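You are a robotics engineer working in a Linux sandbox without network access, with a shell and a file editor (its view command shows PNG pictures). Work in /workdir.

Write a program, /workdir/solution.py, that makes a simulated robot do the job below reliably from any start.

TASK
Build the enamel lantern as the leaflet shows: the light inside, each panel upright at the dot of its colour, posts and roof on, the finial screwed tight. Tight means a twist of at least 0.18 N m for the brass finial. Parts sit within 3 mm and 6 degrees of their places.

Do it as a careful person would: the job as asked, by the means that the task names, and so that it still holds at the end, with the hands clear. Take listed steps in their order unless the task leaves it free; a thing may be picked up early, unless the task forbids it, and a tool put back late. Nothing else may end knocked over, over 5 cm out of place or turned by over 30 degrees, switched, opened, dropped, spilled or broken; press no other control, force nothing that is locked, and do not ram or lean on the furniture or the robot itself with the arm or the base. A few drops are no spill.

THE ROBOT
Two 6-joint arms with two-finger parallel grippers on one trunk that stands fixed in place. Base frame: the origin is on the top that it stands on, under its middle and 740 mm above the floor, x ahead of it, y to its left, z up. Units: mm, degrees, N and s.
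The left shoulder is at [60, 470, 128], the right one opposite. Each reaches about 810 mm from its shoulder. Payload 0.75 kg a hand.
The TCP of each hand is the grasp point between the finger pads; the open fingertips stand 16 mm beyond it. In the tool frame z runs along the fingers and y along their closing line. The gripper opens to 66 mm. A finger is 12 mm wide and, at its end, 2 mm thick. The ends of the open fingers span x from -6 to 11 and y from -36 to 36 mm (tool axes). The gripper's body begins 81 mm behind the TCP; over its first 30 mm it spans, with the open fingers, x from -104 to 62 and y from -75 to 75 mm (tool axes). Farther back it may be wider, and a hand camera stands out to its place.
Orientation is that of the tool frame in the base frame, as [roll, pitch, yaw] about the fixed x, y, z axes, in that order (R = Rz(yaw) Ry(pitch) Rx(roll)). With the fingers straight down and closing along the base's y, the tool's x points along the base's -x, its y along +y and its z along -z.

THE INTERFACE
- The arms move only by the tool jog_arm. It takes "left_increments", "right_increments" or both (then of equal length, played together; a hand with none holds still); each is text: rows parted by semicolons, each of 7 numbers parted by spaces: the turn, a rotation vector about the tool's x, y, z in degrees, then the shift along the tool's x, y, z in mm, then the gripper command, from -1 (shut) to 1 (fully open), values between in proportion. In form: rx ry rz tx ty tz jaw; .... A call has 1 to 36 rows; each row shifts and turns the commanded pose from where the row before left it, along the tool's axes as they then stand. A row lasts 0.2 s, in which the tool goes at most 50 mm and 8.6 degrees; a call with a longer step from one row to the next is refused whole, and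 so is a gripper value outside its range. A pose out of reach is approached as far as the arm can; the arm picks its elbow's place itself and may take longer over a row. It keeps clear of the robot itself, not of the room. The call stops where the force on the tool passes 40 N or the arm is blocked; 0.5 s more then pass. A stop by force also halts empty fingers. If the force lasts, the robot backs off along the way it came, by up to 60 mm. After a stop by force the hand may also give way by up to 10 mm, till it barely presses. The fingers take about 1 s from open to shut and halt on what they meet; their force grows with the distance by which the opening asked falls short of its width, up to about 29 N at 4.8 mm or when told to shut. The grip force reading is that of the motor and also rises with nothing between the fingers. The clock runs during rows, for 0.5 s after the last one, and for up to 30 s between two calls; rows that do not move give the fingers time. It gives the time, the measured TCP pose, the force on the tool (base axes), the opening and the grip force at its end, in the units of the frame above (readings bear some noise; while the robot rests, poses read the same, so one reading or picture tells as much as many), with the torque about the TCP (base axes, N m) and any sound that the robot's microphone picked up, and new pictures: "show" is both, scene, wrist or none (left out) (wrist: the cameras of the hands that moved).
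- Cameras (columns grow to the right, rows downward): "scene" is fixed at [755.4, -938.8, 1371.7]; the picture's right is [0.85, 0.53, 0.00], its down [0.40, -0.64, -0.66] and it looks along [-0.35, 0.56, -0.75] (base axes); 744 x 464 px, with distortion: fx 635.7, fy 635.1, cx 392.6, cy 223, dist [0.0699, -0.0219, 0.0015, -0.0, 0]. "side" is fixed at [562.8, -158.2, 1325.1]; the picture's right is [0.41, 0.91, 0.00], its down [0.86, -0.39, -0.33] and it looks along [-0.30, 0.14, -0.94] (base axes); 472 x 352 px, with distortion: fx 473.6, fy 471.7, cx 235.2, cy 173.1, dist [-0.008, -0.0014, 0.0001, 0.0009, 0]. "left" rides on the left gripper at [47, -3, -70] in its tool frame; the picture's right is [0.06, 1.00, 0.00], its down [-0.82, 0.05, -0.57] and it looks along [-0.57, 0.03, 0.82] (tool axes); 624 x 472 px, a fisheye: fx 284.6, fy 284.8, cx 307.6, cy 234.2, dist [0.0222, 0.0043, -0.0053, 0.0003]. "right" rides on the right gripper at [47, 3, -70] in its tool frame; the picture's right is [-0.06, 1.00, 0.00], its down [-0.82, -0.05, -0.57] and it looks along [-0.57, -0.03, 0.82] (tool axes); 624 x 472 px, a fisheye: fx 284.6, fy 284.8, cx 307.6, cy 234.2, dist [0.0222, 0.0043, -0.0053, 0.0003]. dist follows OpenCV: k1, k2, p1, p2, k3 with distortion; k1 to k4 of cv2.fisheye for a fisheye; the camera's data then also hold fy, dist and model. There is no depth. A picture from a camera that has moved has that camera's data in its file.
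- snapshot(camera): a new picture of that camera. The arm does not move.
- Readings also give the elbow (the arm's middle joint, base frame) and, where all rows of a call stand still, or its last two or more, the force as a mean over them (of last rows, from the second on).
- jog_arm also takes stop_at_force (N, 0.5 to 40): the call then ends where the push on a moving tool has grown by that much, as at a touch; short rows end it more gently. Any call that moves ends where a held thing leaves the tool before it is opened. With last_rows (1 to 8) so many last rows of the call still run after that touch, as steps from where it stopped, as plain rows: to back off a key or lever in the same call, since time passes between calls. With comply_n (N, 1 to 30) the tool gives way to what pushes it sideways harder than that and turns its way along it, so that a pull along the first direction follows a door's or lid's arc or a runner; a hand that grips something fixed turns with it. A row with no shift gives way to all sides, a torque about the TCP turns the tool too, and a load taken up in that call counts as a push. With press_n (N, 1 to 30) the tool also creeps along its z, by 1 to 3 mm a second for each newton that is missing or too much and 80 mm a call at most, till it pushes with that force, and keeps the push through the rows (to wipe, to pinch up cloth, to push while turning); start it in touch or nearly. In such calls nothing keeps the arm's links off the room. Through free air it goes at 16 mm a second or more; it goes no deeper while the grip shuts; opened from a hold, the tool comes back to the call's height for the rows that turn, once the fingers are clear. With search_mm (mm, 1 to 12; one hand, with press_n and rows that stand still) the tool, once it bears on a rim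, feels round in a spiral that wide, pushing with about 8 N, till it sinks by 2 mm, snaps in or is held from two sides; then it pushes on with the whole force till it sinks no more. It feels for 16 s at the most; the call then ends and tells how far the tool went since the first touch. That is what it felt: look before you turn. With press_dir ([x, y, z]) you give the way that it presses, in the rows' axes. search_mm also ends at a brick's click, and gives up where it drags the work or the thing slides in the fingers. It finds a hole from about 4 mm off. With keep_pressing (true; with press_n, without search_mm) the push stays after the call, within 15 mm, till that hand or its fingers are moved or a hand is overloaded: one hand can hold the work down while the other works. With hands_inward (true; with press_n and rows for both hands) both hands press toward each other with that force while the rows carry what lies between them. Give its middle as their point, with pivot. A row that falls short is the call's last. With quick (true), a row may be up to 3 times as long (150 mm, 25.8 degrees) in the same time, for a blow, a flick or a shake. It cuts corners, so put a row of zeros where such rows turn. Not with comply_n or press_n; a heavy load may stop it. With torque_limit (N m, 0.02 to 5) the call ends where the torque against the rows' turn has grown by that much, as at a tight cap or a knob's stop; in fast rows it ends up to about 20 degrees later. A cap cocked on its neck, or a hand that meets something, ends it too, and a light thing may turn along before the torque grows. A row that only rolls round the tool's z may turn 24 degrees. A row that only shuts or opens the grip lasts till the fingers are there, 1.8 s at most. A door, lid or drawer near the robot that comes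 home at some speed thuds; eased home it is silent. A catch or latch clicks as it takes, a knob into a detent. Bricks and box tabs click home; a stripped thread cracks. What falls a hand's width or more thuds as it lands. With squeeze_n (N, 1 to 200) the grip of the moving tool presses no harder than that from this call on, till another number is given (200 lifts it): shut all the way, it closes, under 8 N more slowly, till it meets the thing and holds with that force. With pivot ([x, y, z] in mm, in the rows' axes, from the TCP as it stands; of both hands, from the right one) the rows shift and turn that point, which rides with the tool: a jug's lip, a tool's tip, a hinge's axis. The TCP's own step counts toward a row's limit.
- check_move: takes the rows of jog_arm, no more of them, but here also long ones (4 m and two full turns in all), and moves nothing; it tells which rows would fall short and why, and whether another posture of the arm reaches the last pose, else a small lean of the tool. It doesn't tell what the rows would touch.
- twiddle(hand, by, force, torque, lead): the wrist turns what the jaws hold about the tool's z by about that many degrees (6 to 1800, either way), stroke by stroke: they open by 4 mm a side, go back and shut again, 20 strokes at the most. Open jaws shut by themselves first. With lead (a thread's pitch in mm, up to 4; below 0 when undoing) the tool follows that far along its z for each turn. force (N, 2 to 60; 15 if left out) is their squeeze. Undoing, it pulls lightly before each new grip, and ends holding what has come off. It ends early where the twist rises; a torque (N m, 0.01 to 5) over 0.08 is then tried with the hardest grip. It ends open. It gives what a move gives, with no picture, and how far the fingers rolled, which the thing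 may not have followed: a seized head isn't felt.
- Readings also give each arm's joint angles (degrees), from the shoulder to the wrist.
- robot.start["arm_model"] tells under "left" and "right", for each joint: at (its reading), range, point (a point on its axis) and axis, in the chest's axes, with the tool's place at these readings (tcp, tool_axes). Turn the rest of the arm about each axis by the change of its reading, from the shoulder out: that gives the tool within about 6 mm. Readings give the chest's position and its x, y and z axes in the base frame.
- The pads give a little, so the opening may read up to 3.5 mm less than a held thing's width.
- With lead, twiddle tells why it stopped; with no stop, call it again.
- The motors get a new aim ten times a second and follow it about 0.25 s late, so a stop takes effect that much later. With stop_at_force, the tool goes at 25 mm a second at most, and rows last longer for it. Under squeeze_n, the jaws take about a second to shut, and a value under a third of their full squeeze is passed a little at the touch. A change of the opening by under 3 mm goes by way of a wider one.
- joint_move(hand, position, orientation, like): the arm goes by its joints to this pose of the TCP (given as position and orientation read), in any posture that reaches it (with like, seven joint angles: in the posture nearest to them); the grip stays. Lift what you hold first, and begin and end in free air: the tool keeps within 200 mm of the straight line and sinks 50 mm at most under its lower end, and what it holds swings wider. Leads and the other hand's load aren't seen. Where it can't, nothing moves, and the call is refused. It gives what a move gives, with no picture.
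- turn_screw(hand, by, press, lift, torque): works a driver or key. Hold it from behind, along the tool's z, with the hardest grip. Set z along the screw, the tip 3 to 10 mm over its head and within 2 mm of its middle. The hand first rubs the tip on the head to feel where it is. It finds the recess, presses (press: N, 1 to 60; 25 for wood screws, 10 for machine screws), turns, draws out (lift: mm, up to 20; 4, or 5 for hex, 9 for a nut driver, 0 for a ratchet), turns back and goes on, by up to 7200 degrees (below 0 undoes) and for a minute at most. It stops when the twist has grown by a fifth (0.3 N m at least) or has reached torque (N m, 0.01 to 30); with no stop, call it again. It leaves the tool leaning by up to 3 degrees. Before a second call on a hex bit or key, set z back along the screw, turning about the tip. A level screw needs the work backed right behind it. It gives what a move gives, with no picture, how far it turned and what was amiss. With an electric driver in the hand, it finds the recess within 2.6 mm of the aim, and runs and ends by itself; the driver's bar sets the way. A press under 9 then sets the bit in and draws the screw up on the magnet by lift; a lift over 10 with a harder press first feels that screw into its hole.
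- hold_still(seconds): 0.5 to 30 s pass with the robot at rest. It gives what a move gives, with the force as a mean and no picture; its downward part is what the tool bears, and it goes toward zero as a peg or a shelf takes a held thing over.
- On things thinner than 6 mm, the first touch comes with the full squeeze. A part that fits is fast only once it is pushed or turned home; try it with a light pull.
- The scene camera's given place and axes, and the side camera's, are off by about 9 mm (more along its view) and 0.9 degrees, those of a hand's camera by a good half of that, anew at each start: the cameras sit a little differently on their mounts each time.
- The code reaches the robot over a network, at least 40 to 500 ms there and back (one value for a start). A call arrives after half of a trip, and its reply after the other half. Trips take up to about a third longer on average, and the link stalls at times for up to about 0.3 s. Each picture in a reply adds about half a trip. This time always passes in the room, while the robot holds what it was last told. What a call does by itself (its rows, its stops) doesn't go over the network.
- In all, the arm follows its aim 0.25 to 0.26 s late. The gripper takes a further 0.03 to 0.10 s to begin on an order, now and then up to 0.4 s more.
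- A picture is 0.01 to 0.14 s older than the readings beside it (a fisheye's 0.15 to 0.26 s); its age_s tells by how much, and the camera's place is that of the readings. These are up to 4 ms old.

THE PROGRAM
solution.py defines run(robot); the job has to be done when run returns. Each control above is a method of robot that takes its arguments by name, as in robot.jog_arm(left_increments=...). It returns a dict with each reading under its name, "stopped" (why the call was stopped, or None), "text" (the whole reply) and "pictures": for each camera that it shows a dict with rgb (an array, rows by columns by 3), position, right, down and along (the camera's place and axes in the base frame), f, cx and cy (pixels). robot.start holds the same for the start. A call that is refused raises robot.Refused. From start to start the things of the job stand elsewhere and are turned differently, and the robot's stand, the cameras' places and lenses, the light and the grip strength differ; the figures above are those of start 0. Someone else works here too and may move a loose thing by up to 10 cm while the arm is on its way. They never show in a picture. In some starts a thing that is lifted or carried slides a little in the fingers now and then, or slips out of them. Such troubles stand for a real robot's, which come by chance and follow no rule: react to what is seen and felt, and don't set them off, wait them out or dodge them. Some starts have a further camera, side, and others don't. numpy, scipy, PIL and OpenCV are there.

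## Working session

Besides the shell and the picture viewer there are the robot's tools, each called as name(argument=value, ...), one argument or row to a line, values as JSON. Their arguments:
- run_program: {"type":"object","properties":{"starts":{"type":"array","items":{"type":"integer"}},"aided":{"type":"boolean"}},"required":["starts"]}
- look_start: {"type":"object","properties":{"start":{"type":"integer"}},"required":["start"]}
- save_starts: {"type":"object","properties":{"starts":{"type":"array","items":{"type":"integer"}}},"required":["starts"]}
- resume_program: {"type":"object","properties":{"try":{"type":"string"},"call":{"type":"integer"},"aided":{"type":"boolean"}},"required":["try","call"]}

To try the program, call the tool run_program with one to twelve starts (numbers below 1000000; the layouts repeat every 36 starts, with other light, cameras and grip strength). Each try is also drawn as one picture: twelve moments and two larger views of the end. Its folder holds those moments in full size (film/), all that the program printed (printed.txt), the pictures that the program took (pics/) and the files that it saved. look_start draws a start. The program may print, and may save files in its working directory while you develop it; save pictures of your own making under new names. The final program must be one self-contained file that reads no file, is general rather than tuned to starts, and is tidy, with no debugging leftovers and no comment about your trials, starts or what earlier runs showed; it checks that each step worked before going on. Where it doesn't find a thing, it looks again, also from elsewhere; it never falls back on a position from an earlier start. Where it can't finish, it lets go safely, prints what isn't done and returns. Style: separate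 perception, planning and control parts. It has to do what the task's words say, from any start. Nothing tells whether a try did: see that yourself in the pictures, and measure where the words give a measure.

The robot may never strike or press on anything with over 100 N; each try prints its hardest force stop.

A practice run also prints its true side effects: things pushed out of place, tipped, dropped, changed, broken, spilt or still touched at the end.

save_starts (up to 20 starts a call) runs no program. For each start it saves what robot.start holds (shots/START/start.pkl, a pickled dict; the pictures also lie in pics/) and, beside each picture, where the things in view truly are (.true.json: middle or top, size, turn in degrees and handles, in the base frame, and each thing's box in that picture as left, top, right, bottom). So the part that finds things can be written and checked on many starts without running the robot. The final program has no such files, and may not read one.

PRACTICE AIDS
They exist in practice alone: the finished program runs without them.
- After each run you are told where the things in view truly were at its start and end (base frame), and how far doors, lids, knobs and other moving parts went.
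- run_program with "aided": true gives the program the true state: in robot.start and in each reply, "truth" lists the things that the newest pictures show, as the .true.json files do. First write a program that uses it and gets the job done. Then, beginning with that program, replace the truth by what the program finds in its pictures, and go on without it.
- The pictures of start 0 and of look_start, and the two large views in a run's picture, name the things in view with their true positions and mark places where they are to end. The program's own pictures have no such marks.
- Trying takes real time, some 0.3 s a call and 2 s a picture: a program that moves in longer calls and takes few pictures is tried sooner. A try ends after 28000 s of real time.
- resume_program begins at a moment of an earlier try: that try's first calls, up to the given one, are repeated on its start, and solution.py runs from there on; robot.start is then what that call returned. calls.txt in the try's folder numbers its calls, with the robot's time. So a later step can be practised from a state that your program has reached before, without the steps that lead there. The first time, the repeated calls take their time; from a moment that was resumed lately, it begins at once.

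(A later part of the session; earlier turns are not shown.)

```bash
cd /workdir; cat src/40_perception.py
```

```text
# ----------------------------------------------------------------------------------------------
# Perception
# ----------------------------------------------------------------------------------------------

def sample(image, pixels):
    """The image's values at pixels given as an array of rows by columns by 2."""
    return cv2.remap(image, pixels.astype(np.float32), None, cv2.INTER_LINEAR, borderMode=cv2.BORDER_REPLICATE)


def hue_within(hue, low, high, soft):
    return ramp(abs(wrapped(hue - (low + high) / 2)), (high - low) / 2 + soft, (high - low) / 2)


# How much a pixel looks like each material, from its hue, saturation and value.
COLOURS = {
    "brass": lambda h, s, v: hue_within(h, 30, 62, 8) * ramp(s, 0.3, 0.5) * ramp(v, 0.15, 0.3),
    "gleam": lambda h, s, v: ramp(v - cv2.GaussianBlur(v, (0, 0), 3), -0.02, 0.12),
    "grey": lambda h, s, v: np.maximum(ramp(s, 0.22, 0.12), ramp(v, 0.3, 0.2)),
    "red": lambda h, s, v: hue_within(h, -14, 12, 8) * ramp(s, 0.25, 0.45) * ramp(v, 0.1, 0.2),
    "lacquer": lambda h, s, v: hue_within(h, -14, 8, 14) * ramp(s, 0.3, 0.55) * ramp(v, 0.03, 0.08),
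    "blue": lambda h, s, v: hue_within(h, 215, 260, 12) * ramp(s, 0.25, 0.45) * ramp(v, 0.05, 0.12),
    "teal": lambda h, s, v: hue_within(h, 158, 195, 10) * ramp(s, 0.35, 0.6) * ramp(v, 0.05, 0.12),
    "cream": lambda h, s, v: hue_within(h, 33, 65, 10) * ramp(s, 0.55, 0.42) * ramp(s, 0.03, 0.1) * ramp(v, 0.4, 0.55),
    "pale": lambda h, s, v: ramp(s, 0.5, 0.38) * ramp(v, 0.5, 0.68) * (1 - hue_within(h, 100, 180, 20) * ramp(s, 0.1, 0.2)),
    "yellow": lambda h, s, v: hue_within(h, 38, 62, 8) * ramp(s, 0.2, 0.4) * ramp(v, 0.12, 0.25),
    "enamel": lambda h, s, v: np.max([COLOURS[name](h, s, v) for name in ("brass", "blue", "teal")], 0),
}
ENAMELS = tuple(PANELS)
LEANS = sorted(np.arange(-8, 8.1, 0.25), key=abs)


class View:
    """A hand camera's picture and where it was taken."""

    def __init__(self, arm, joints, opening, picture):
        self.arm, self.joints, self.opening = arm, joints, opening
        self.rgb = np.asarray(picture["rgb"], np.float32)
        self.focal = np.array([picture["f"], picture["fy"]])
        self.centre = np.array([picture["cx"], picture["cy"]])
        self.distortion = np.r_[np.asarray(picture["dist"])[::-1], 1]
        self.colours = {}
        self.refresh()

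    def refresh(self):
        """Takes over the arm's present calibration."""
        self.tool = self.arm.pose(self.joints)
        self.camera = self.tool @ self.arm.mount
        self.eye = self.camera[:3, 3]
        blind = np.ones(self.rgb.shape[:2], np.uint8)
        cv2.circle(blind, tuple(map(int, self.centre)), int(1.14 * self.focal[0]), 0, -1)
        blind[[0, -1]] = blind[:, [0, -1]] = 1
        self.field = 1 - cv2.dilate(blind, np.ones((9, 9))).astype(np.float32)
        for outline in Fingers(self.opening).outlines():
            cv2.fillPoly(blind, [np.round(self.project(carry(self.tool, outline))).astype(np.int32)], 1)
        self.clear = 1 - cv2.dilate(blind, np.ones((9, 9))).astype(np.float32)

    def project(self, points):
        seen = (points - self.eye) @ self.camera[:3, :3]
        radius = np.hypot(seen[..., 0], seen[..., 1]) + 1e-9
        angle = np.minimum(np.arctan2(radius, seen[..., 2]), 1.7)
        scale = angle * np.polyval(self.distortion, angle * angle) / radius
        return seen[..., :2] * scale[..., None] * self.focal + self.centre

    def shows(self, points, blockers=()):
        """Which points are in the picture and hidden neither by a finger nor by these solids."""
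        pixels = self.project(points)[None]
        between = abs((points - self.tool[:3, 3]) @ self.tool[:3, 1]) < self.opening / 2 + 2
        shown = np.where(between, sample(self.field, pixels)[0], sample(self.clear, pixels)[0]) > 0.5
        for solid in blockers:
            shown &= ~solid.hides(self.eye, points)
        return shown

    def edges_of(self, shape, pose, blockers):
        edges = shape.edges(carry(inv(pose), self.eye))
        return edges.where(self.shows(carry(pose, edges.points), blockers)) if len(edges.points) else edges

    def colour(self, name):
        if name not in self.colours:
            smooth = cv2.GaussianBlur(self.rgb / 255, (0, 0), 0.7)
            hsv = cv2.split(cv2.cvtColor(smooth, cv2.COLOR_RGB2HSV))
            self.colours[name] = COLOURS[name](*hsv).astype(np.float32)
        return self.colours[name]

    @cached_property
    def detail(self):
        """The picture's fine pattern, whatever the light."""
        shade = np.log(self.rgb + 20)
        return np.tanh(6 * (cv2.GaussianBlur(shade, (0, 0), 0.8) - cv2.GaussianBlur(shade, (0, 0), 3)))

    def normals(self, edges, pose):
        """The edges' pixels, and the outward normals there."""
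        pixels = self.project(carry(pose, edges.points))
        along = unit(self.project(carry(pose, edges.points + 0.05 * edges.along)) - pixels)
        outward = self.project(carry(pose, edges.points + 0.05 * edges.outward)) - pixels
        normals = along[:, ::-1] * [-1, 1]
        return pixels, normals * np.where((normals * outward).sum(1) < 0, -1, 1)[:, None]

    def find_edges(self, edges, pixels, normals, reach):
        """Seeks an edge along each normal: how far off it lies in pixels, and its contrast."""
        step, span = 0.25, 3
        offsets = np.arange(-reach - 1, reach + 1.01, step)
        across = normals[:, None, ::-1] * [-1, 1]
        line = pixels[:, None] + offsets[:, None] * normals[:, None]
        profile = sum(cv2.remap(self.rgb, (line + k * across).astype(np.float32), None, cv2.INTER_CUBIC,
                                borderMode=cv2.BORDER_REPLICATE) for k in (-1, 0, 1)) / 3
        drop = edges.drop((profile[:, :-2 * span] - profile[:, 2 * span:]).swapaxes(0, 1)).T
        offsets = offsets[span:-span]
        middle = drop[:, 1:-1]
        peaks = np.where((middle >= drop[:, :-2]) & (middle > drop[:, 2:]), middle, 0)
        best = (peaks * np.exp(-0.5 * (offsets[1:-1] / (0.8 * reach)) ** 2)).argmax(1)
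        rows = np.arange(len(best))
        before, at, after = (drop[rows, best + k] for k in range(3))
        fine = np.clip(0.5 * (before - after) / np.minimum(before - 2 * at + after, -1e-6), -1, 1)
        return offsets[best + 1] + step * fine, peaks[rows, best]


class Fit(namedtuple("Fit", "pose sought share support information")):
    """sought: the number of edge samples in view; share: the part of them that were found where the
    pose puts them; support: their number, weighed by how sharp and how near they are; information:
    the inverse covariance of the pose's twist about the pivot."""

    @property
    def confirms(self):
        return self.share > 0.45 and self.support > 15

    @property
    def refutes(self):
        return self.share < 0.35 and self.sought > 60


WIDE = (7, 5, 4, 3, 2, 1.5, 1.5)  # how far from a shape its edges are sought, round by round, in pixels


def fit_edges(shape, guess, views, spread, reaches=WIDE, blockers=(), pivot=None, masked=True):
    """Moves a shape from the guess till its edges lie on those in the views.

    The pose is expected to differ from the guess by a twist of about `spread`, in the frame `pivot`
    (else its own)."""
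    pivot = guess if pivot is None else pivot
    inner, state = inv(pivot) @ guess, np.zeros(6)
    information = stiffness = np.diag(1 / np.square(spread))
    noise = 0.5 if len(views) == 1 else 1.0
    errors, sought = np.zeros(0), 0
    for step, reach in enumerate(reaches):
        pose = pivot @ motion(state) @ inner
        if step in (0, 3):
            shown = [view.edges_of(shape, pose, blockers) if masked else shape.edges(None) for view in views]
        matches, sought = [], sum(len(edges.points) for edges in shown)
        for view, edges in zip(views, shown):
            if len(edges.points):
                pixels, normals = view.normals(edges, pose)
                offsets, contrast = view.find_edges(edges, pixels, normals, reach)
                good = contrast > 9
                matches.append((view, edges.points[good], (pixels + offsets[:, None] * normals)[good],
                                normals[good], ramp(contrast[good], 0, 35)))
        if not sum(len(match[1]) for match in matches):
            return Fit(pose, sought, 0.0, 0, stiffness)

        moved = np.array([pivot @ motion(state + nudge) @ inner for nudge in 0.01 * np.eye(7, 6, -1)])
        misses = np.hstack([((view.project(carry_each(moved, points)) - pixels) * normals).sum(2)
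                            for view, points, pixels, normals, _ in matches])
        errors, slopes = misses[0], (misses[1:] - misses[0]).T / 0.01
        trust = np.concatenate([match[4] for match in matches])
        change = np.zeros(6)
        for scale in (0.6, 0.4, 0.3, 0.25, 0.25):
            weights = trust / (1 + ((errors + slopes @ change) / (2 * noise * scale * reach)) ** 2) / noise ** 2
            information = slopes.T @ (weights[:, None] * slopes) + stiffness
            change = -np.linalg.solve(information, slopes.T @ (weights * errors) + stiffness @ state)
        state, errors = state + change, errors + slopes @ change
    support = trust @ np.exp(-0.5 * (errors / noise) ** 2)
    share = (abs(errors) < 1.5 * noise).sum() / sought
    return Fit(pivot @ motion(state) @ inner, sought, share, support, information)


def search(marks, views, stances, low, high, step=2.5, known=(), count=4, apart=10):
    """The best places for a shape's marks between two corners (x, y), as a list of poses.

    Each stance is a pose at x = y = 0.  The outlines of the known solids are left out of the pictures."""
    margin = int(max(norm(carry(stance, points)[:, :2], axis=1).max()
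                     for stance in stances for _, _, points in marks) / step) + 2
    xs, ys = (np.arange(a - margin * step, b + (margin + 1) * step, step) for a, b in zip(low, high))
    cells = np.stack(np.meshgrid(xs, ys, [0.0], indexing="ij"), -1)[:, :, 0]
    size = len(xs) - 2 * margin, len(ys) - 2 * margin
    masks = [uncovered(view, known) for view in views]
    names = sorted({name for name, _, _ in marks})
    layers = {}

    def layer(level):
        if level not in layers:
            pixels = [view.project(cells + level * step * Z) for view in views]
            seen = [sample(mask, p) for mask, p in zip(masks, pixels)]
            total = np.maximum(sum(seen), min(2, len(views)))
            layers[level] = {name: sum(s * sample(view.colour(name), p)
                                       for view, p, s in zip(views, pixels, seen)) / total for name in names}
        return layers[level]

    scores = np.zeros((len(stances), *size), np.float32)
    for score, stance in zip(scores, stances):
        for name, weight, points in marks:
            places = np.round(carry(stance, points) / step).astype(int) + [margin, margin, 0]
            score += weight / len(places) * sum(layer(k)[name][i:i + size[0], j:j + size[1]] for i, j, k in places)
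    cells, found = cells[margin:-margin, margin:-margin], []
    while len(found) < count and scores.max() > 0:
        index, i, j = np.unravel_index(scores.argmax(), scores.shape)
        found.append(shifted(stances[index], cells[i, j]))
        near = norm(cells - cells[i, j], axis=2) < apart
        for score, stance in zip(scores, stances):
            if angle_between(stance[:3, 2], stances[index][:3, 2]) < 20:
                score[near] = 0
    return found


def marks_score(marks, poses, views, masks):
    """For each pose of a shape, how well the views show the colours that mark it."""
    scores = np.zeros(len(poses))
    for name, weight, points in marks:
        pixels = [view.project(carry_each(poses, points)) for view in views]
        seen = [sample(mask, p) for mask, p in zip(masks, pixels)]
        shown = sum(s * sample(view.colour(name), p) for view, p, s in zip(views, pixels, seen))
        scores += weight * (shown / np.maximum(sum(seen), min(2, len(views)))).mean(1)
    return scores


def face_pixels(points, poses, view):
    """For each pose of a panel, where the view shows these points of its near face."""
    behind = ((view.eye - poses[:, :3, 3]) * poses[:, :3, 0]).sum(1) < 0
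    return view.project(carry_each(np.where(behind[:, None, None], poses @ spun(180), poses), points))


def imprints(panel, poses, view):
    """For each pose, the fine pattern that the view shows on the panel's near face, as a unit vector."""
    return unit(sample(view.detail, face_pixels(panel.PATTERN, poses, view)).reshape(len(poses), -1))


def picture_score(panel, poses, view):
    """For each pose, how well the view correlates with the picture on the panel's near face."""
    opponents = np.array([[0.4, 1, 0.6], [0.4, -1, 0.6], [0.4, 0, -1.2]], np.float32)
    seen = sample(view.rgb, face_pixels(panel.FACE, poses, view)).reshape(-1, *panel.picture.shape)
    seen, painted, scores = seen @ opponents, panel.picture[None] @ opponents, 0
    for axes in ((1, 2), 1):  # against the whole face's mean colour, and against each row's
        a, b = (values - values.mean(axes, keepdims=True) for values in (seen, painted))
        scores += 0.5 * (a * b).sum((1, 2, 3)) / np.sqrt((a * a).sum((1, 2, 3)) * (b * b).sum() + 1e3)
    return scores


def outline_score(shape, poses, view, blockers):
    """For each of some poses near the first, how much sharper the view is across the edges than along them."""
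    edges = view.edges_of(shape, poses[0], blockers)
    if not len(edges.points):
        return np.zeros(len(poses))
    normals, pixels = view.normals(edges, poses[0])[1], view.project(carry_each(poses, edges.points))
    across, along = (sample(view.rgb, pixels - step) - sample(view.rgb, pixels + step)
                     for step in (normals, normals[:, ::-1] * [-1, 1]))
    drop = edges.drop(across) - 0.7 * norm(along, axis=2)
    return (drop / (abs(drop) + 25)).mean(1)


def shake(score, centre, width, rounds):
    """Shakes a twist, less and less, toward where it scores best: (score, twist)."""
    chance, scatter = np.random.default_rng(0), np.diag(np.square(width))
    for _ in range(rounds):
        trials = np.vstack([centre, chance.multivariate_normal(centre, scatter, 160)])
        scores = score(trials)
        best = np.argsort(scores)[-16:]
        steps, centre = trials[best] - centre, trials[best].mean(0)
        scatter = 0.25 * scatter + 0.9 * np.cov(steps.T) + 0.1 * steps.T @ steps / len(steps)
    return scores[best].mean(), centre


def polish(shape, pose, views, spread, known=()):
    """Moves a pose to where the shape's marks score best: (score, pose)."""
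    masks = [uncovered(view, known) for view in views]
    pivot, inner = pose @ frame(position=shape.middle), frame(position=-shape.middle)
    score, best = shake(lambda trials: marks_score(shape.marks, pivot @ motions(trials) @ inner, views, masks)
                        - 0.004 * ((trials / spread) ** 2).sum(1), np.zeros(6), spread, 10)
    return score, pivot @ motion(best) @ inner


# colours and outline tell, from 0 to about 1, how much what is seen there looks like the part.
Sighting = namedtuple("Sighting", "pose colours outline")


def track(part, guess, view, spread, pivot=None, blockers=(), imprint=None):
    """Finds a part in one view, where it has moved from the guess by a twist of about `spread` in the
    frame `pivot` (else about its middle).  A panel's imprint from a like view keeps edges that lie
    behind it from being taken for its own."""
    spread = np.array(spread, float)
    pivot = guess @ frame(position=part.middle) if pivot is None else pivot
    inner, weight = inv(pivot) @ guess, 0.3 if part.picture is None else 1.0
    marks, foot = (shown_marks(marks, guess, view, blockers)
                   for marks in (part.marks, part.foot_marks(carry(inv(guess), view.eye))))

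    def colours(poses):
        if part.picture is None:
            return marks_score(marks, poses, [view], [view.field])
        return picture_score(part, poses, view)

    def likeness(poses):
        if imprint is not None:
            return 0.5 * colours(poses) + 1.5 * imprints(part, poses, view) @ imprint
        return weight * colours(poses) + marks_score(foot, poses, [view], [view.field])

    def score(trials):
        poses = pivot @ motions(trials) @ inner
        return (likeness(poses) + 1.5 * outline_score(part, poses, view, blockers)
                - 0.05 * np.log1p(((5 * trials / (spread + 3)) ** 2).sum(1)) - 0.01 * ((trials / spread) ** 2).sum(1))

    trials = np.random.default_rng(0).normal(0, spread, (600, 6))
    scores, starts = likeness(pivot @ motions(trials) @ inner), [np.zeros(6)]
    for _ in range(2):
        starts.append(trials[scores.argmax()])
        scores[norm((trials - starts[-1]) / (spread + 1), axis=1) < 0.8] = -1
    width = np.minimum(spread, 0.7 + spread / 5)
    rough = max((shake(score, start, width, 5) for start in starts), key=lambda found: found[0])[1]
    pose = pivot @ motion(shake(score, rough, width / 3, 3)[1]) @ inner
    if imprint is None:
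        pose = fit_edges(part, pose, [view], np.minimum(spread, 0.7), (2, 1.5, 1.5), blockers, pivot).pose
    return Sighting(pose, colours(pose[None])[0], 1.5 * outline_score(part, pose[None], view, blockers)[0])


def uncovered(view, solids):
    """The part of a view that shows neither the fingers nor these solids."""
    mask = view.clear.copy()
    for solid in solids:
        hull = cv2.convexHull(np.round(view.project(solid.outline())).astype(np.int32))
        cv2.fillConvexPoly(mask, hull, 0)
        cv2.polylines(mask, [hull], True, 0, 3)
    return mask


def try_place(part, pose, views, known, slop):
    """Refines a place where a part may be: how well it then matches the views, and its pose."""
    score, rough = polish(part, pose, views, slop, known)
    if score < 0.4:
        return 0, pose
    fit = fit_edges(part, rough, views, slop, (9, 6, 4, 3, 2, 1.5), known, rough @ frame(position=part.middle))
    sound = fit.share > 0.35 and angle_between(fit.pose[:3, 2], rough[:3, 2]) < 35
    return score + fit.share if sound else 0, fit.pose


def is_apart(part, pose, solids):
    return all(solid.distance(carry(pose, part.middle)) > 5 for solid in solids)


def find_parts(part, count, views, stances, low, high, known):
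    """The poses of up to so many parts that the known solids do not account for."""
    found, before = [], -1
    while before < len(found) < count:
        before = len(found)
        for pose in search(part.marks, views, stances, low, high, 3.0, known, count + 5, 0.7 * part.width):
            if len(found) < count and is_apart(part, pose, known):
                slop = part.slop if pose[2, 2] > 0.99 else loose_slop(part)
                match, pose = try_place(part, pose, views, known, slop)
                if match > 1:
                    found.append(pose)
                    known = known + [solid.moved(pose) for solid in part.solids]
    return found


def loose_slop(part):
    return np.maximum(part.slop, (8, 8, 0, 4, 4, 4))


def tumble(part, pose, views, known):
    """The best fit of a round part about the middle of this pose, with its axis tried in many directions."""
    middle = frame(position=part.middle)

    def fits(guesses, reaches):
        return sorted((fit_edges(part, guess, views, part.slop, reaches, known, guess @ middle) for guess in guesses),
                      key=lambda fit: -fit.support)

    tilts = np.degrees(np.arccos(np.linspace(1, -0.43, 60)))
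    rough = fits([frame(turn(137.5 * k * Z) @ turn(tilt * Y), carry(pose, part.middle)) @ inv(middle)
                  for k, tilt in enumerate(tilts)], (8, 6, 4, 3))
    return fits([fit.pose for fit in rough[:6]], (6, 4, 3, 2, 1.5, 1.5))[0]


def find_stance(part, near, span, views, known):
    """The pose of a part that may lie any way round, within a span of a point; None if the views show none."""
    poses = search(part.marks, views, part.rests(fallen=True), near[:2] - span, near[:2] + span, known=known, count=12)
    poses = [pose for pose in poses if is_apart(part, pose, known)]
    match, pose = max((try_place(part, pose, views, known, loose_slop(part)) for pose in poses),
                      key=lambda tried: tried[0], default=(0, None))
    if match >= 1 and part.topples:
        fit = tumble(part, pose, views, known)
        log('  tumble', fit.share, fit.support)
        match, pose = 2 * fit.share, fit.pose
    if match < 1:
        return None
    middle = frame(position=part.middle)
    if part.picture is not None:
        both = np.array([pose, pose @ middle @ spun(180, X) @ inv(middle)])
        pose = both[sum(picture_score(part, both, view) for view in views).argmax()]
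    if pose[2, 2] > 0 and norm(pose[:2, 2]) * part.height < 5:
        return levelled(pose @ middle) @ inv(middle)
    return pose


def find_pushed(shape, pose, view, riders, known):
    """The pose of the base or the roof, which may have been pushed along the table with the parts
    that ride on it, each given with its pose on the shape; None if the view does not show it."""
    def fit_at(guess):
        blockers = known + [solid.moved(guess @ seat) for part, seat in riders for solid in part.solids]
        return fit_edges(shape, guess, [view], [0.4, 0.4, 3, 4, 4, 2], (5, 4, 3, 3, 2, 1.5, 1.5), blockers)

    place = pose[:3, 3] * [1, 1, 0]
    stances = [shifted(pose @ spun(yaw), -place) for yaw in range(-28, 30, 4)]
    marks = shape.marks + [(name, weight / 4, carry(seat, points)) for part, seat in riders if part is POST
                           for name, weight, points in part.marks]
    guesses = [pose, *search(marks, [view], stances, place[:2] - 120, place[:2] + 120, 2.0, known, count=8)]
    fit = max(map(fit_at, guesses), key=lambda fit: fit.share * fit.support)
    return fit.pose if fit.share > 0.56 and fit.support > 40 else None


def plain_spots(views, known):
    """Points on the table round which the views show one even surface."""
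    spots = grid(range(60, 331, 30), range(-390, 391, 30), [0])
    discs = spots[:, None] + rings((8, 16, 24), (TRAY_TOP / 2,), 16)
    unevenness = []
    for view in views:
        pixels = view.project(discs)
        seen = np.log(sample(cv2.GaussianBlur(view.rgb, (0, 0), 1.5), pixels) + 20)
        shown = sample(uncovered(view, known), pixels).min(1) > 0.5
        unevenness.append(np.where(shown, np.ptp(seen, axis=1).max(1), np.inf))
    return spots[np.sort(unevenness, axis=0)[1] < 0.22]


def colour_shares(points, facing, views, blockers):
    """How much these points on a flat face, with this normal, look like each of the enamel's colours."""
    total, weight = np.zeros(len(ENAMELS)), 1e-6
    for view in views:
        shown = view.shows(points, blockers) * ramp(abs(unit(view.eye - points) @ facing), 0.15, 0.6)
        total += [shown @ sample(view.colour(name), view.project(points)[None])[0] for name in ENAMELS]
        weight += shown.sum()
    return total / weight


def deal_colours(shares):
    """Names the colour of each row of shares so that no colour comes more than twice."""
    rows, columns = linear_sum_assignment(np.repeat(shares, 2, axis=1), maximize=True)
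    return [ENAMELS[column // 2] for column in columns]


def squared(part, held):
    """A part's pose in the tool frame as the shut fingers leave it: centred and flat on the pads."""
    pads = carry(inv(held), PAD)
    across = held[:3, 1] if isinstance(part, Panel) else unit(Y - held[1, 2] * held[:3, 2])
    across = across * np.sign(across[1])
    rotation = turn(unit(np.cross(across, Y)) * angle_between(across, Y)) @ held[:3, :3]
    position = PAD - rotation @ pads
    return frame(rotation, position * [1, 0, 1])


def shown_marks(marks, pose, view, blockers):
    """Those marks of a part at this pose that the view shows."""
    marks = [(name, weight, points[view.shows(carry(pose, points), blockers)]) for name, weight, points in marks]
    return [mark for mark in marks if len(mark[2])]


def presence(part, pose, view, blockers):
    """How much the view shows of a part's own colour at this pose, and how much of it is in view."""
    name, _, points = part.marks[0]
    points = carry(pose, points)
    shown = view.shows(points, blockers)
    return np.array([shown @ sample(view.colour(name), view.project(points)[None])[0], shown.sum()]) / len(points)


def lean_scores(panel, pose, view, blockers):
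    """For each of LEANS, how well the view shows the panel leaning by that much in its slot."""
    hinge = frame(position=panel.entry / 2 * Z)
    poses = np.array([pose @ hinge @ spun(lean, Y) @ inv(hinge) for lean in LEANS])
    shown = view.shows(carry(pose, panel.enamel), blockers).mean()
    return ramp(shown, 0.1, 0.5) * (0.5 * picture_score(panel, poses, view)
                                    + 1.5 * outline_score(panel, poses, view, blockers))


def roof_shift(view, base_pose, seat, blockers):
    """The twist by which the roof is off its seat, in a list that is empty unless the view shows roof and base."""
    base = fit_edges(BASE, base_pose, [view], [0.2, 0.2, 2, 1, 1, 2], WIDE[2:], blockers)
    roof = fit_edges(ROOF, base_pose @ seat, [view], [0.5, 0.5, 3, 1, 1, 2], WIDE[1:])
    return [twist(inv(base.pose @ seat) @ roof.pose)] if base.confirms and roof.confirms else []


def sight_mount(view):
    """The camera's place on the hand, as the outline of the fingers in this view tells it."""
    fingers = Fingers(view.opening)
    edges = fingers.edges(None)
    shade = cv2.GaussianBlur(np.log(view.rgb.mean(2) + 15), (0, 0), 1.5)
    normals = view.normals(edges, view.tool)[1]
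    offset = np.zeros(3)
    for step, steps in ((2.0, (7, 7, 13)), (0.6, (3, 3, 4))):
        lattice = np.array(list(itertools.product(*(range(-n, n + 1) for n in steps))))
        trials = offset + step * lattice @ view.arm.mount[:3, :3].T
        pixels = view.project(carry(view.tool, edges.points + trials[:, None]))
        rise = sample(shade, pixels + 2 * normals) - sample(shade, pixels - 2 * normals)
        offset = trials[np.clip(rise, -1, 1).mean(1).argmax()]
    pivot = shifted(view.camera, view.tool[:3, :3] @ offset)
    found = fit_edges(fingers, view.tool @ frame(position=offset), [view], [0.3] * 3 + [3] * 3,
                      pivot=pivot, masked=False)
    return found._replace(pose=inv(found.pose) @ view.camera)


def calibrate_mount(arm, views):
    """Sets the camera's place on the hand from the views that show the fingers well; tells if any does."""
    fits = [sight_mount(view) for view in views]
    good = [twist(inv(arm.mount) @ fit.pose) for fit in fits if fit.share > 0.6]
    if good:
        arm.mount = arm.mount @ motion(np.median(good, 0))
        for view in views:
            view.refresh()
    return bool(good)


def calibrate_arms(arms, views, fits):
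    """Sets the arms' errors so that all views show one base standing on the table.

    Returns that base's pose and how far each view is from it, in standard deviations."""
    mounts = [arm.mount for arm in arms]
    base = levelled(fits[0].pose)
    base[2, 3] = 0
    for floor in (0.7, 0.09, 0.09):
        seen = [inv(view.camera) @ nearest_turn(fit.pose, base, 60) for view, fit in zip(views, fits)]
        noise = np.diag(np.square([floor, floor, 0.06, 0.3, 0.3, 0.35]))
        whitening = [inv(np.linalg.cholesky(inv(fit.information) + noise)) for fit in fits]
        base, errors = adjust_arms(arms, mounts, base, list(zip(views, seen, whitening)))
        for view in views:
            view.refresh()
        fits = [fit_edges(Base(), base, [view], [1, 1, 1, 3, 3, 3]) for view in views]
    return base, errors


def adjust_arms(arms, mounts, base, sightings):
    """The least-squares step of calibrate_arms."""
    spread = np.array([1.5, 0.7, 0.5, 2.5, 1.2, 4, 4, 4, 3, 0.15, 0.15, 0.15, 0.5, 0.5, 0.8])

    def apply(values):
        for arm, mount, own in zip(arms, mounts, values[3:].reshape(len(arms), -1) * spread):
            arm.offsets, arm.shift, arm.mount = own[:6], own[6:9], mount @ motion(own[9:])
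        return base @ motion([0, 0, *values[:3], 0])

    def misses(values):
        moved = apply(values)
        return np.array([whitening @ twist(inv(view.arm.pose(view.joints) @ view.arm.mount @ pose) @ moved)
                         for view, pose, whitening in sightings])

    values = np.zeros(3 + len(arms) * len(spread))
    for loss in ("linear", "soft_l1", "cauchy"):
        values = least_squares(lambda v: np.r_[misses(v).ravel(), v[3:]], values, loss=loss, f_scale=2.5,
                               max_nfev=8).x
    errors = norm(misses(values), axis=1)
    return apply(values), errors


def spot_base(view, around, span):
    """Seeks the bare base within a span of a point, with an arm not yet calibrated: a fit, or None."""
    base = Base(with_rod=False)
    stances = [shifted(spun(yaw), z * Z) for yaw in range(0, 60, 4) for z in (-15, 0, 15)]
    for pose in search(base.marks, [view], stances, around[:2] - span, around[:2] + span, 2.0, count=5):
        pose = polish(base, pose, [view], [4, 4, 2, 3, 3, 6])[1]
        fit = fit_edges(base, pose, [view], [4, 4, 4, 10, 10, 10], (4, 3, 3, 2, 2, 1.5, 1.5))
        if fit.share > 0.7 and fit.support > 110:
            return fit
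    return None


def nearest_turn(pose, to, period):
    """The pose, turned about its z axis by whole periods to lie as near as can be to another."""
    apart = bearing((inv(pose) @ to)[:3, 0])
    return pose @ spun(apart - wrapped(apart, period))
```

```bash
cd /workdir/dev; cat nv.py; python3 nv.py 043_start167 116 144 145 s=420 c=3; cat ../src/35_parts.py
```

```text
from ld import *
import sys,os
SH={p.name:p for p in(BASE,LIGHT,FINIAL,POST,ANY_PANEL,ROOF,*PANELS.values())}
def notes(r,i):
    f=rundir(r)+f'/v/{i}.note';return [(SH[n],p) for n,p in pickle.load(open(f,'rb'))] if os.path.exists(f) else []
def one(r,i,mode='',size=440):
    v=load(r,[i],final=False)[0][i];N=notes(r,i)
    pts=[(E(s,p,v),(0,255,255) if s is BASE else (255,0,255)) for s,p in N] if 'n' not in mode else []
    if 'f' in mode or not N: return draw(v,pts,s=size/472,r=12)
    s,p=N[0];u=v.project(carry(p,s.solids[0].moved(np.eye(4)).outline()));lo,hi=u.min(0),u.max(0);h=max((hi-lo).max()*.58,45)
    if 'b' in mode: lo=hi=v.project(p[:3,3]);h=45
    c=(lo+hi)/2;return draw(v,pts,(c[0]-h,c[1]-h,2*h,2*h),size/(2*h),r=16)
if __name__=='__main__':
    r=sys.argv[1];ims=[];size=440;cols=4
    for a in sys.argv[2:]:
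        if a.startswith('s='): size=int(a[2:]);continue
        if a.startswith('c='): cols=int(a[2:]);continue
        if '_' in a: r=a;continue
        ims.append(one(r,int(a.rstrip('fnb')),a.lstrip('0123456789'),size))
    show(ims,min(cols,len(ims)))
BASE = Base()
TRAY_TOP = 10.0


def rings(radii, heights, count=8):
    return np.array([r * spoke + z * Z for r in radii for z in heights
                     for spoke in heading(np.arange(count) * 360 / count + z)])


def grid(xs, ys, zs):
    return np.array(list(itertools.product(xs, ys, zs)), float)


def grip(height, lean, roll=0, yaw=0):
    """The tool's pose in a part's frame with the pads across its axis at this height."""
    rotation = tool_rotation(yaw, lean, roll)
    return frame(rotation, height * Z - rotation @ PAD)


def grips(height, leans):
    return [grip(height, lean) for lean in leans]


ACROSS = (90, -90, 70, -70, 110, -110, 130, -130)  # the leans by which a long part is moved while it lies


class Part:
    """A loose part.  Its frame lies in the middle of its bottom, with z up as it is to stand.

    Each kind has a width between the fingers, grips to fit it by, balls that stand in for it when
    carried, stances in which it is laid out, and marks: (colour, weight, points) that tell it from
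    its surroundings.  Its entry is the height above its seat at which it starts into the lantern."""
    turns = range(0, 360, 15)  # the turns about z that leave it the same
    run_up, aside = 30.0, 0.0  # how far above its entry and out from it the hand takes aim
    beyond = 0.0  # how far beyond its seat, as seen from the camera, it is aimed
    bite = 4.5  # how far past its entry it must be to count as started in
    release, short = -2.0, 4.5  # the height above its seat to which it is led, and how far short it may stop
    slop = (0.3, 0.3, 0.1, 4, 4, 1.5)  # the twist by which it may differ from a stance
    give = (0.5, 8, 0.5, 3, 0.3, 4)  # the twist by which it may shift between the pads
    gape = 14.0  # by how much the fingers open wider than it
    leeway = (3.5, 3, 3)  # how far the hand may be off its grip
    raising_grips = []  # those by which it can be taken lying and set down standing
    table_grips = []  # those by which it can be moved on the table
    stances, lying = [np.eye(4)], []  # how it stands on the table, and how it lies there
    topples = False  # whether it may lie from the start
    holder, picture = None, None

    def __init__(self, solid):
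        self.solids, self.middle, self.height = [solid], solid.pose[:3, 3], 2 * solid.half[2]

    @property
    def opening(self):
        return self.width + self.gape

    def foot_marks(self, eye):
        """Further marks that tell, from this eye, just where it ends."""
        return []

    def tipped(self, tilt, rise, step):
        """Stances with the axis tilted and the middle that high above the table."""
        return [shifted(spun(yaw) @ spun(tilt, Y), rise * Z) @ frame(position=-self.middle)
                for yaw in range(0, 360, step)]

    def rests(self, fallen=False):
        """Its stances on the table and on a tray."""
        stances = self.stances + self.lying * (fallen or self.topples)
        return [shifted(stance, level * Z) for level in (0, TRAY_TOP) for stance in stances]


class Lathe(Part):
    """A round part.  profile runs up its outside as (radius, height); each of its bands is a
    circle on it as (radius, height, normal, outward, tint), the directions as (radial, axial)."""
    profile, tint, bands = (), ANY, ()

    def __init__(self):
        self.profile = np.array(self.profile, float)
        super().__init__(Solid.cylinder(self.profile[:, 0].max(), 0, self.profile[-1, 1]))
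        self.runs = np.diff(self.profile, axis=0)
        self.normals = unit(self.runs[:, ::-1] * [1, -1])

    def edges(self, eye):
        spokes = heading(bearing(eye) + np.arange(0, 360, 9))

        def facing(normal, radius, height):
            return normal[0] * (spokes @ eye - radius) + normal[1] * (eye[2] - height) > 0

        def circle(radius, height, outward, tint):
            return Edges.of(radius * spokes + height * Z, np.cross(Z, spokes),
                            outward[0] * spokes + outward[1] * Z, tint)

        pieces = []
        for k, (normal, corner) in enumerate(zip(self.normals, self.profile)):
            cosine = (normal @ corner - normal[1] * eye[2]) / (normal[0] * norm(eye[:2]) + 1e-9)
            if abs(cosine) < 1:
                for spoke in heading(bearing(eye) + np.degrees(np.arccos(cosine)) * np.array([-1, 1])):
                    a, b, outward = (r * spoke + z * Z for r, z in (corner, self.profile[k + 1], normal))
                    pieces.append(Edges.line(a, b, outward, self.tint, int(norm(b - a) / 3) + 1))
            before = self.normals[k - 1]
            if k and self.runs[k] @ before < 0:
                folds = facing(normal, *corner) != facing(before, *corner)
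                pieces.append(circle(*corner, normal + before, self.tint).where(folds))
        outline = Edges.join(pieces)
        rays = outline.points[:, None] + np.arange(-30, 31, 2)[:, None] * unit(outline.points - eye)[:, None]
        depth = np.interp(rays[..., 2], *self.profile.T[::-1], 0, 0) - norm(rays[..., :2], axis=2)
        return Edges.join([outline.where(depth.max(1) < 0.6), *(
            circle(radius, height, outward, tint).where(facing(normal, *(0.15 * norm(eye) * np.array(normal)
                                                                        + (radius, height))))
            for radius, height, normal, outward, tint in self.bands)])


class Light(Lathe):
    name, width, tint, topples = "light", 39.0, BRIGHT, True
    entry, gape = Base.ROD_TOP - Base.PLATE, 24.0
    slop = (12, 12, 0.1, 4, 4, 4)
    profile = ((0, 0), (19.6, 0), (19.3, 32), (18, 34.3), (8.8, 37.6), (0, 37.61))
    bands = ((4.5, 37.6, (0, 1), (-1, 0), BRIGHT), (4.5, 0, (0, -1), (-1, 0), BRIGHT),
             (19.6, 8.2, (1, 0), (0, -1), (0.5, 0.3, -0.8)))

    def __init__(self):
        super().__init__()
        self.stances, self.lying = self.stances + self.tipped(26, 20, 60), self.tipped(90, 19.6, 30)
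        around = np.vstack([rings((27,), (0, 19, 36)), rings((14,), (-8, 45))])
        self.marks = [("cream", 0.7, rings((16,), (14, 22, 31))), ("cream", -0.6, around),
                      ("pale", 0.7, rings((17,), (2, 18, 31))), ("pale", -0.6, around)]
        self.balls = np.array([[0, 0, 19, 24.0]])
        self.grips = self.table_grips = grips(25, (50, 55, 45, 0, -45, 90, -90))
        self.raising_grips = grips(25, (50, -45))


class Finial(Lathe):
    name, width, tint, topples = "finial", 26.5, GLOSSY, True
    THREAD_START, PITCH = 182.4, 1.25
    entry, bite, run_up = Base.ROD_TOP - THREAD_START, 1.0, 20.0
    gape, give, leeway = 20.0, (0.2, 0.5, 0.2, 2, 0.3, 3), (1.8, 2.5, 1.7)
    slop = (12, 12, 0.1, 4, 4, 4)
    profile = ((0, 0), (11.2, 0), (11.2, 3), (13.25, 6.3), (13.25, 16), (11, 19.3), (6.2, 22.5), (8.4, 28.4),
               (5.2, 34.6), (1.4, 38.5), (0, 39))

    def __init__(self):
        super().__init__()
        self.stances, self.lying = self.stances + self.tipped(111, 12, 30), self.tipped(90, 13.25, 30)
        self.marks = [("brass", 1, np.vstack([rings((10,), (3, 10, 16)), rings((4,), (27, 32), 6)])),
                      ("brass", -0.8, np.vstack([rings((18,), (3, 16)), rings((13,), (25, 35)), rings((8,), (-6,))]))]
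        self.balls = np.array([[0, 0, 11, 15.0], [0, 0, 30, 9]])
        self.grips = [frame(tool_rotation(0), (2.5, 0, 20))]
        self.raising_grips = grips(12, (42, -45, -52, -58))
        self.table_grips = grips(12, (0, 25)) + self.raising_grips + grips(12, (90, -90, 110, -110, 125, -125))


class Post(Lathe):
    name, width, tint = "post", 16.0, RED
    entry, aside, beyond, release = Base.PIN_TOP - Base.RAIL_TOP, 14.0, 0.8, 12.0
    holder = Solid.cylinder(4, -10, 24)
    give = (0.5, 2, 0.4, 0.7, 0.2, 3)
    profile = ((0, 0), (6.9, 0), (7.9, 1), (7.9, 104), (6.9, 105), (0, 105))
    bands = ((7.9, 6, (1, 0), (0, -1), (0, 1, 0)), (7.9, 15, (1, 0), (0, 1), (0, 1, 0)))

    def __init__(self):
        super().__init__()
        self.lying = self.tipped(90, 7.9, 10)
        self.marks = [("red", 1, rings((5,), (20, 45, 70, 90, 102), 4)),
                      ("red", -0.7, rings((13,), (20, 60, 100, 112), 6))]
        self.balls = ball_row((0, 0, 8, 8), (0, 0, 97, 8), 10)
        self.grips = grips(97, (-25, -30, -15, -35, 0, -45))
        self.raising_grips = grips(97, (-45, -55, 45))
        self.table_grips = self.grips + self.raising_grips + [
            grip(height, lean) for lean in ACROSS for height in (52, 85, 20)]

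    def foot_marks(self, eye):
        near_side = 7.9 * heading(bearing(eye) + np.arange(-45, 46, 15))
        return [("lacquer", weight, np.vstack([near_side + z * Z for z in heights])) for weight, heights in (
            (0.6, (3.5, 18, 22, 27)), (-0.5, (-2, -6, -12, -20, -30, -40)), (-0.1, (7.6, 13.4)))]


class Panel(Part):
    """A panel, with x through its faces.  Its picture is painted from ellipses on a ground colour,
    each as (across, up, half width, half height, colour); tint tells the ground from the frame."""
    width, turns = 46.0, (0, 180)
    entry, release = Base.RAIL_TOP - Base.PLATE, 1.0
    slop = (0.2, 1, 5, 4, 4, 1.5)
    holder = Solid.box((-10, -22, -10), (10, 22, 15))
    STRADDLE = 42.0  # the opening that takes in both faces however it leans, and the grips for that
    STRADDLES = [(0.02 * abs(lean) + 0.1 * abs(roll), grip(105, lean, roll, 90))
                 for lean, roll in itertools.product(range(-30, 31, 10), (0, 8, -8))]
    FACE = grid([3.15], np.r_[-21.6, np.linspace(-18, 18, 13), 21.6], np.linspace(3.5, 111.5, 28))
    PATTERN = grid([3.15], np.linspace(-18, 18, 15), np.linspace(9, 106, 50))

    def __init__(self, name="panel", tint=ANY, ground=None, ellipses=()):
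        super().__init__(Solid.box((-3, -23, 0), (3, 23, 114)))
        self.name, self.tint = name, tint
        self.stances, self.lying = [spun(yaw) for yaw in range(0, 180, 10)], self.tipped(90, 3, 10)
        self.enamel = grid([0], np.linspace(-17, 17, 9), np.linspace(22, 104, 18))
        self.marks = [("enamel", 0.7, grid([0], (-18, -6, 6, 18), (25, 50, 75, 100))),
                      ("brass", 1, np.vstack([grid([0], range(-20, 21, 5), [113]),
                                              grid([0], (-22, 22), (30, 60, 85, 105))])),
                      ("enamel", -0.8, np.vstack([grid([0], (-29, 29), (30, 60, 90, 110)),
                                                  grid((-10, 10), (-15, 0, 15), (115, 125))]))]
        self.balls = np.c_[grid([0], (-20, -7, 7, 20), np.linspace(3, 111, 9)), np.full(36, 3.5)]
        self.raising_grips = [self.flat_grip(105, lean) for lean in (45, -45, -55)]
        self.grips = grips(102, (0, -10, 8)) + grips(105, (0, -10, 8, -20))
        self.table_grips = self.grips + grips(105, (-30, 40)) + self.raising_grips + [
            self.flat_grip(height, lean) for lean in ACROSS for height in (57, 95, 19)]
        if ground:
            _, across, up = self.FACE.T
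            paint = np.tile(np.array(ground, float), (len(up), 1))
            for y, z, wide, high, colour in ellipses:
                paint += ramp(np.hypot((across - y) / wide, (up - z) / high), 1.12, 0.88)[:, None] * (colour - paint)
            paint[(abs(across) > 20.2) | (abs(up - 58.1) > 51.1)] = 100, 78, 38
            self.picture = paint.reshape(15, 28, 3)

    @staticmethod
    def flat_grip(height, lean):
        """A grip on the lying panel that keeps the fingertips just off the table."""
        rise = abs(heading(lean)) @ (4.4, 2.8, 0) - 0.8
        return shifted(grip(height, lean), np.sign(lean) * rise * X)

    def edges(self, eye):
        """At a grazing angle the brass frame mirrors its background, so only the enamel's edge counts."""
        half, axes = np.array([2.9, 23, 57]), np.eye(3)
        slant = abs(eye[0]) / norm(eye - self.middle)
        front = {(k, way): way * (eye - self.middle)[k] > half[k] for k in range(3) for way in (-1, 1)}
        pieces = []
        for (i, a), (j, b) in itertools.combinations(front, 2):
            rim, top = front[i, a] != front[j, b], (j, b) == (2, 1)
            if i != j and (rim and (top or slant > 0.22 or front[1, -1] or front[1, 1]) or top and front[i, a]):
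                outward, along = a * axes[i] + b * axes[j], axes[3 - i - j] * half
                at = self.middle + outward * half
                pieces.append(Edges.line(at - along, at + along, outward, GLOSSY if rim else ANY,
                                         int(norm(along) / 4) + 7))
        if slant > 0.06:
            face, side, end = [3.15 * np.sign(eye[0]), 0, 58.1], 20.2 * Y, 51.1 * Z
            pieces += [Edges.line(face + out - along, face + out + along, out, self.tint, int(norm(along) / 3) + 6)
                       for out, along in [(side, end), (-side, end), (-end, side), (end, side)][:3 + (slant > 0.22)]]
        return Edges.join(pieces)


class Roof(Part):
    """The roof, with x toward a corner."""
    name, width, turns = "roof", 34.0, range(0, 360, 60)
    SEAT = 127.7
    entry, gape, give = 53.0, 24.0, (1.5, 6, 5, 3, 0.5, 4)
    slop = (1, 1, 4, 4, 4, 1.5)
    RIB = np.array([(90, 0, 12.8), (72, 0, 14.5), (54, 0, 18.8), (36, 0, 24.6), (22, 0, 31.7)])
    hub = Solid.cylinder(17, 20, 46)

    def __init__(self):
        super().__init__(Solid.cylinder(90, 0, 16))
        self.solids += [Solid.cylinder(55, 0, 24), self.hub]
        self.height = 46.0
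        self.stances = [spun(yaw) for yaw in range(0, 60, 4)]
        ribs = np.vstack([self.RIB @ turn(a * Z).T for a in self.turns])
        faces = np.vstack([self.RIB * [0.8, 1, 1] @ turn((a + 30) * Z).T for a in self.turns])
        self.marks = [("teal", 1, faces), ("brass", 0.6, ribs), ("brass", 0.3, rings((11,), (46,))),
                      ("teal", -0.5, 88 * heading(Base.SIDES) + 10 * Z)]
        self.balls = np.c_[np.vstack([rings((84,), (8,), 24), rings((50,), (12,), 8)]), np.full(32, 8.0)]
        self.grips = self.table_grips = [grip(41, lean, yaw=yaw) for lean in (0, 15, -15, 30, -30) for yaw in (30, 0)]

    def edges(self, eye):
        pieces = []
        for angle in self.turns:
            rib = self.RIB @ turn(angle * Z).T
            for a, b in zip(rib, rib[1:]):
                side = unit(np.cross(b - a, eye - a))
                if unit(eye - a) @ unit(np.cross(heading(angle + 90), b - a)) > 0.15:
                    pieces += [Edges.line(a + 1.3 * way, b + 1.3 * way, way, GOLDEN, 4) for way in (side, -side)]
            if eye[2] > 0.4 * norm(eye):
                pieces.append(Edges.line((81.2, -40, 10), (81.2, 40, 10), X, ANY, 12).turned(turn((angle + 30) * Z)))
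        top = [Edges.circle(46 * Z, 17, ANY, 30), Edges.circle(46 * Z, 4.65, BRIGHT, 12, -1)]
        return Edges.join([Edges.join(pieces).seen_past([self.hub], eye), *top] if pieces else top)


class Roofed:
    """The base and the roof as one shape, given the parts that are fitted, each with its seat."""

    def __init__(self, riders):
        self.seat = next(seat for part, seat in riders if part is ROOF)
        self.solids = [solid.moved(seat) for part, seat in riders for solid in part.solids]
        self.finial = [solid.moved(seat) for part, seat in riders if part is FINIAL for solid in part.solids]

    def edges(self, eye):
        roof = ROOF.edges(carry(inv(self.seat), eye)).moved(self.seat)
        return Edges.join([BASE.edges(eye).seen_past(self.solids, eye), roof.seen_past(self.finial, eye)])


LIGHT, FINIAL, POST, ROOF, ANY_PANEL = Light(), Finial(), Post(), Roof(), Panel()
PINK, IVORY, NAVY, OCHRE = (143, 86, 78), (160, 142, 112), (43, 36, 52), (150, 120, 70)
PANELS = {
    "yellow": Panel("yellow panel", ANY, (146, 116, 25), [
        (0, 91.5, 12, 12, PINK), (0, 62, 8.8, 8.8, IVORY), (0, 33, 12, 12, PINK),
        (0, 91.5, 4.5, 4.5, OCHRE), (0, 62, 3.8, 3.8, OCHRE), (0, 33, 4.5, 4.5, OCHRE)]),
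    "blue": Panel("blue panel", (-0.5, -0.35, 0.75), (20, 21, 66), [
        (0, 99.5, 6.4, 6.4, (112, 20, 12)), (-10.5, 55, 8, 7, IVORY), (11, 52, 8.5, 8.5, IVORY),
        (-0.5, 56, 3.5, 14, IVORY)]),
    "teal": Panel("teal panel", (-0.78, 0.15, 0.55), (26, 65, 64), [
        (-4, 93.5, 11.5, 9, NAVY), (8.5, 87, 6.5, 9, NAVY), (0.7, 63, 13, 8, (45, 60, 30)),
        (-4, 35, 11.5, 9, NAVY), (8.5, 28.5, 6.5, 9, NAVY)]),
}
```

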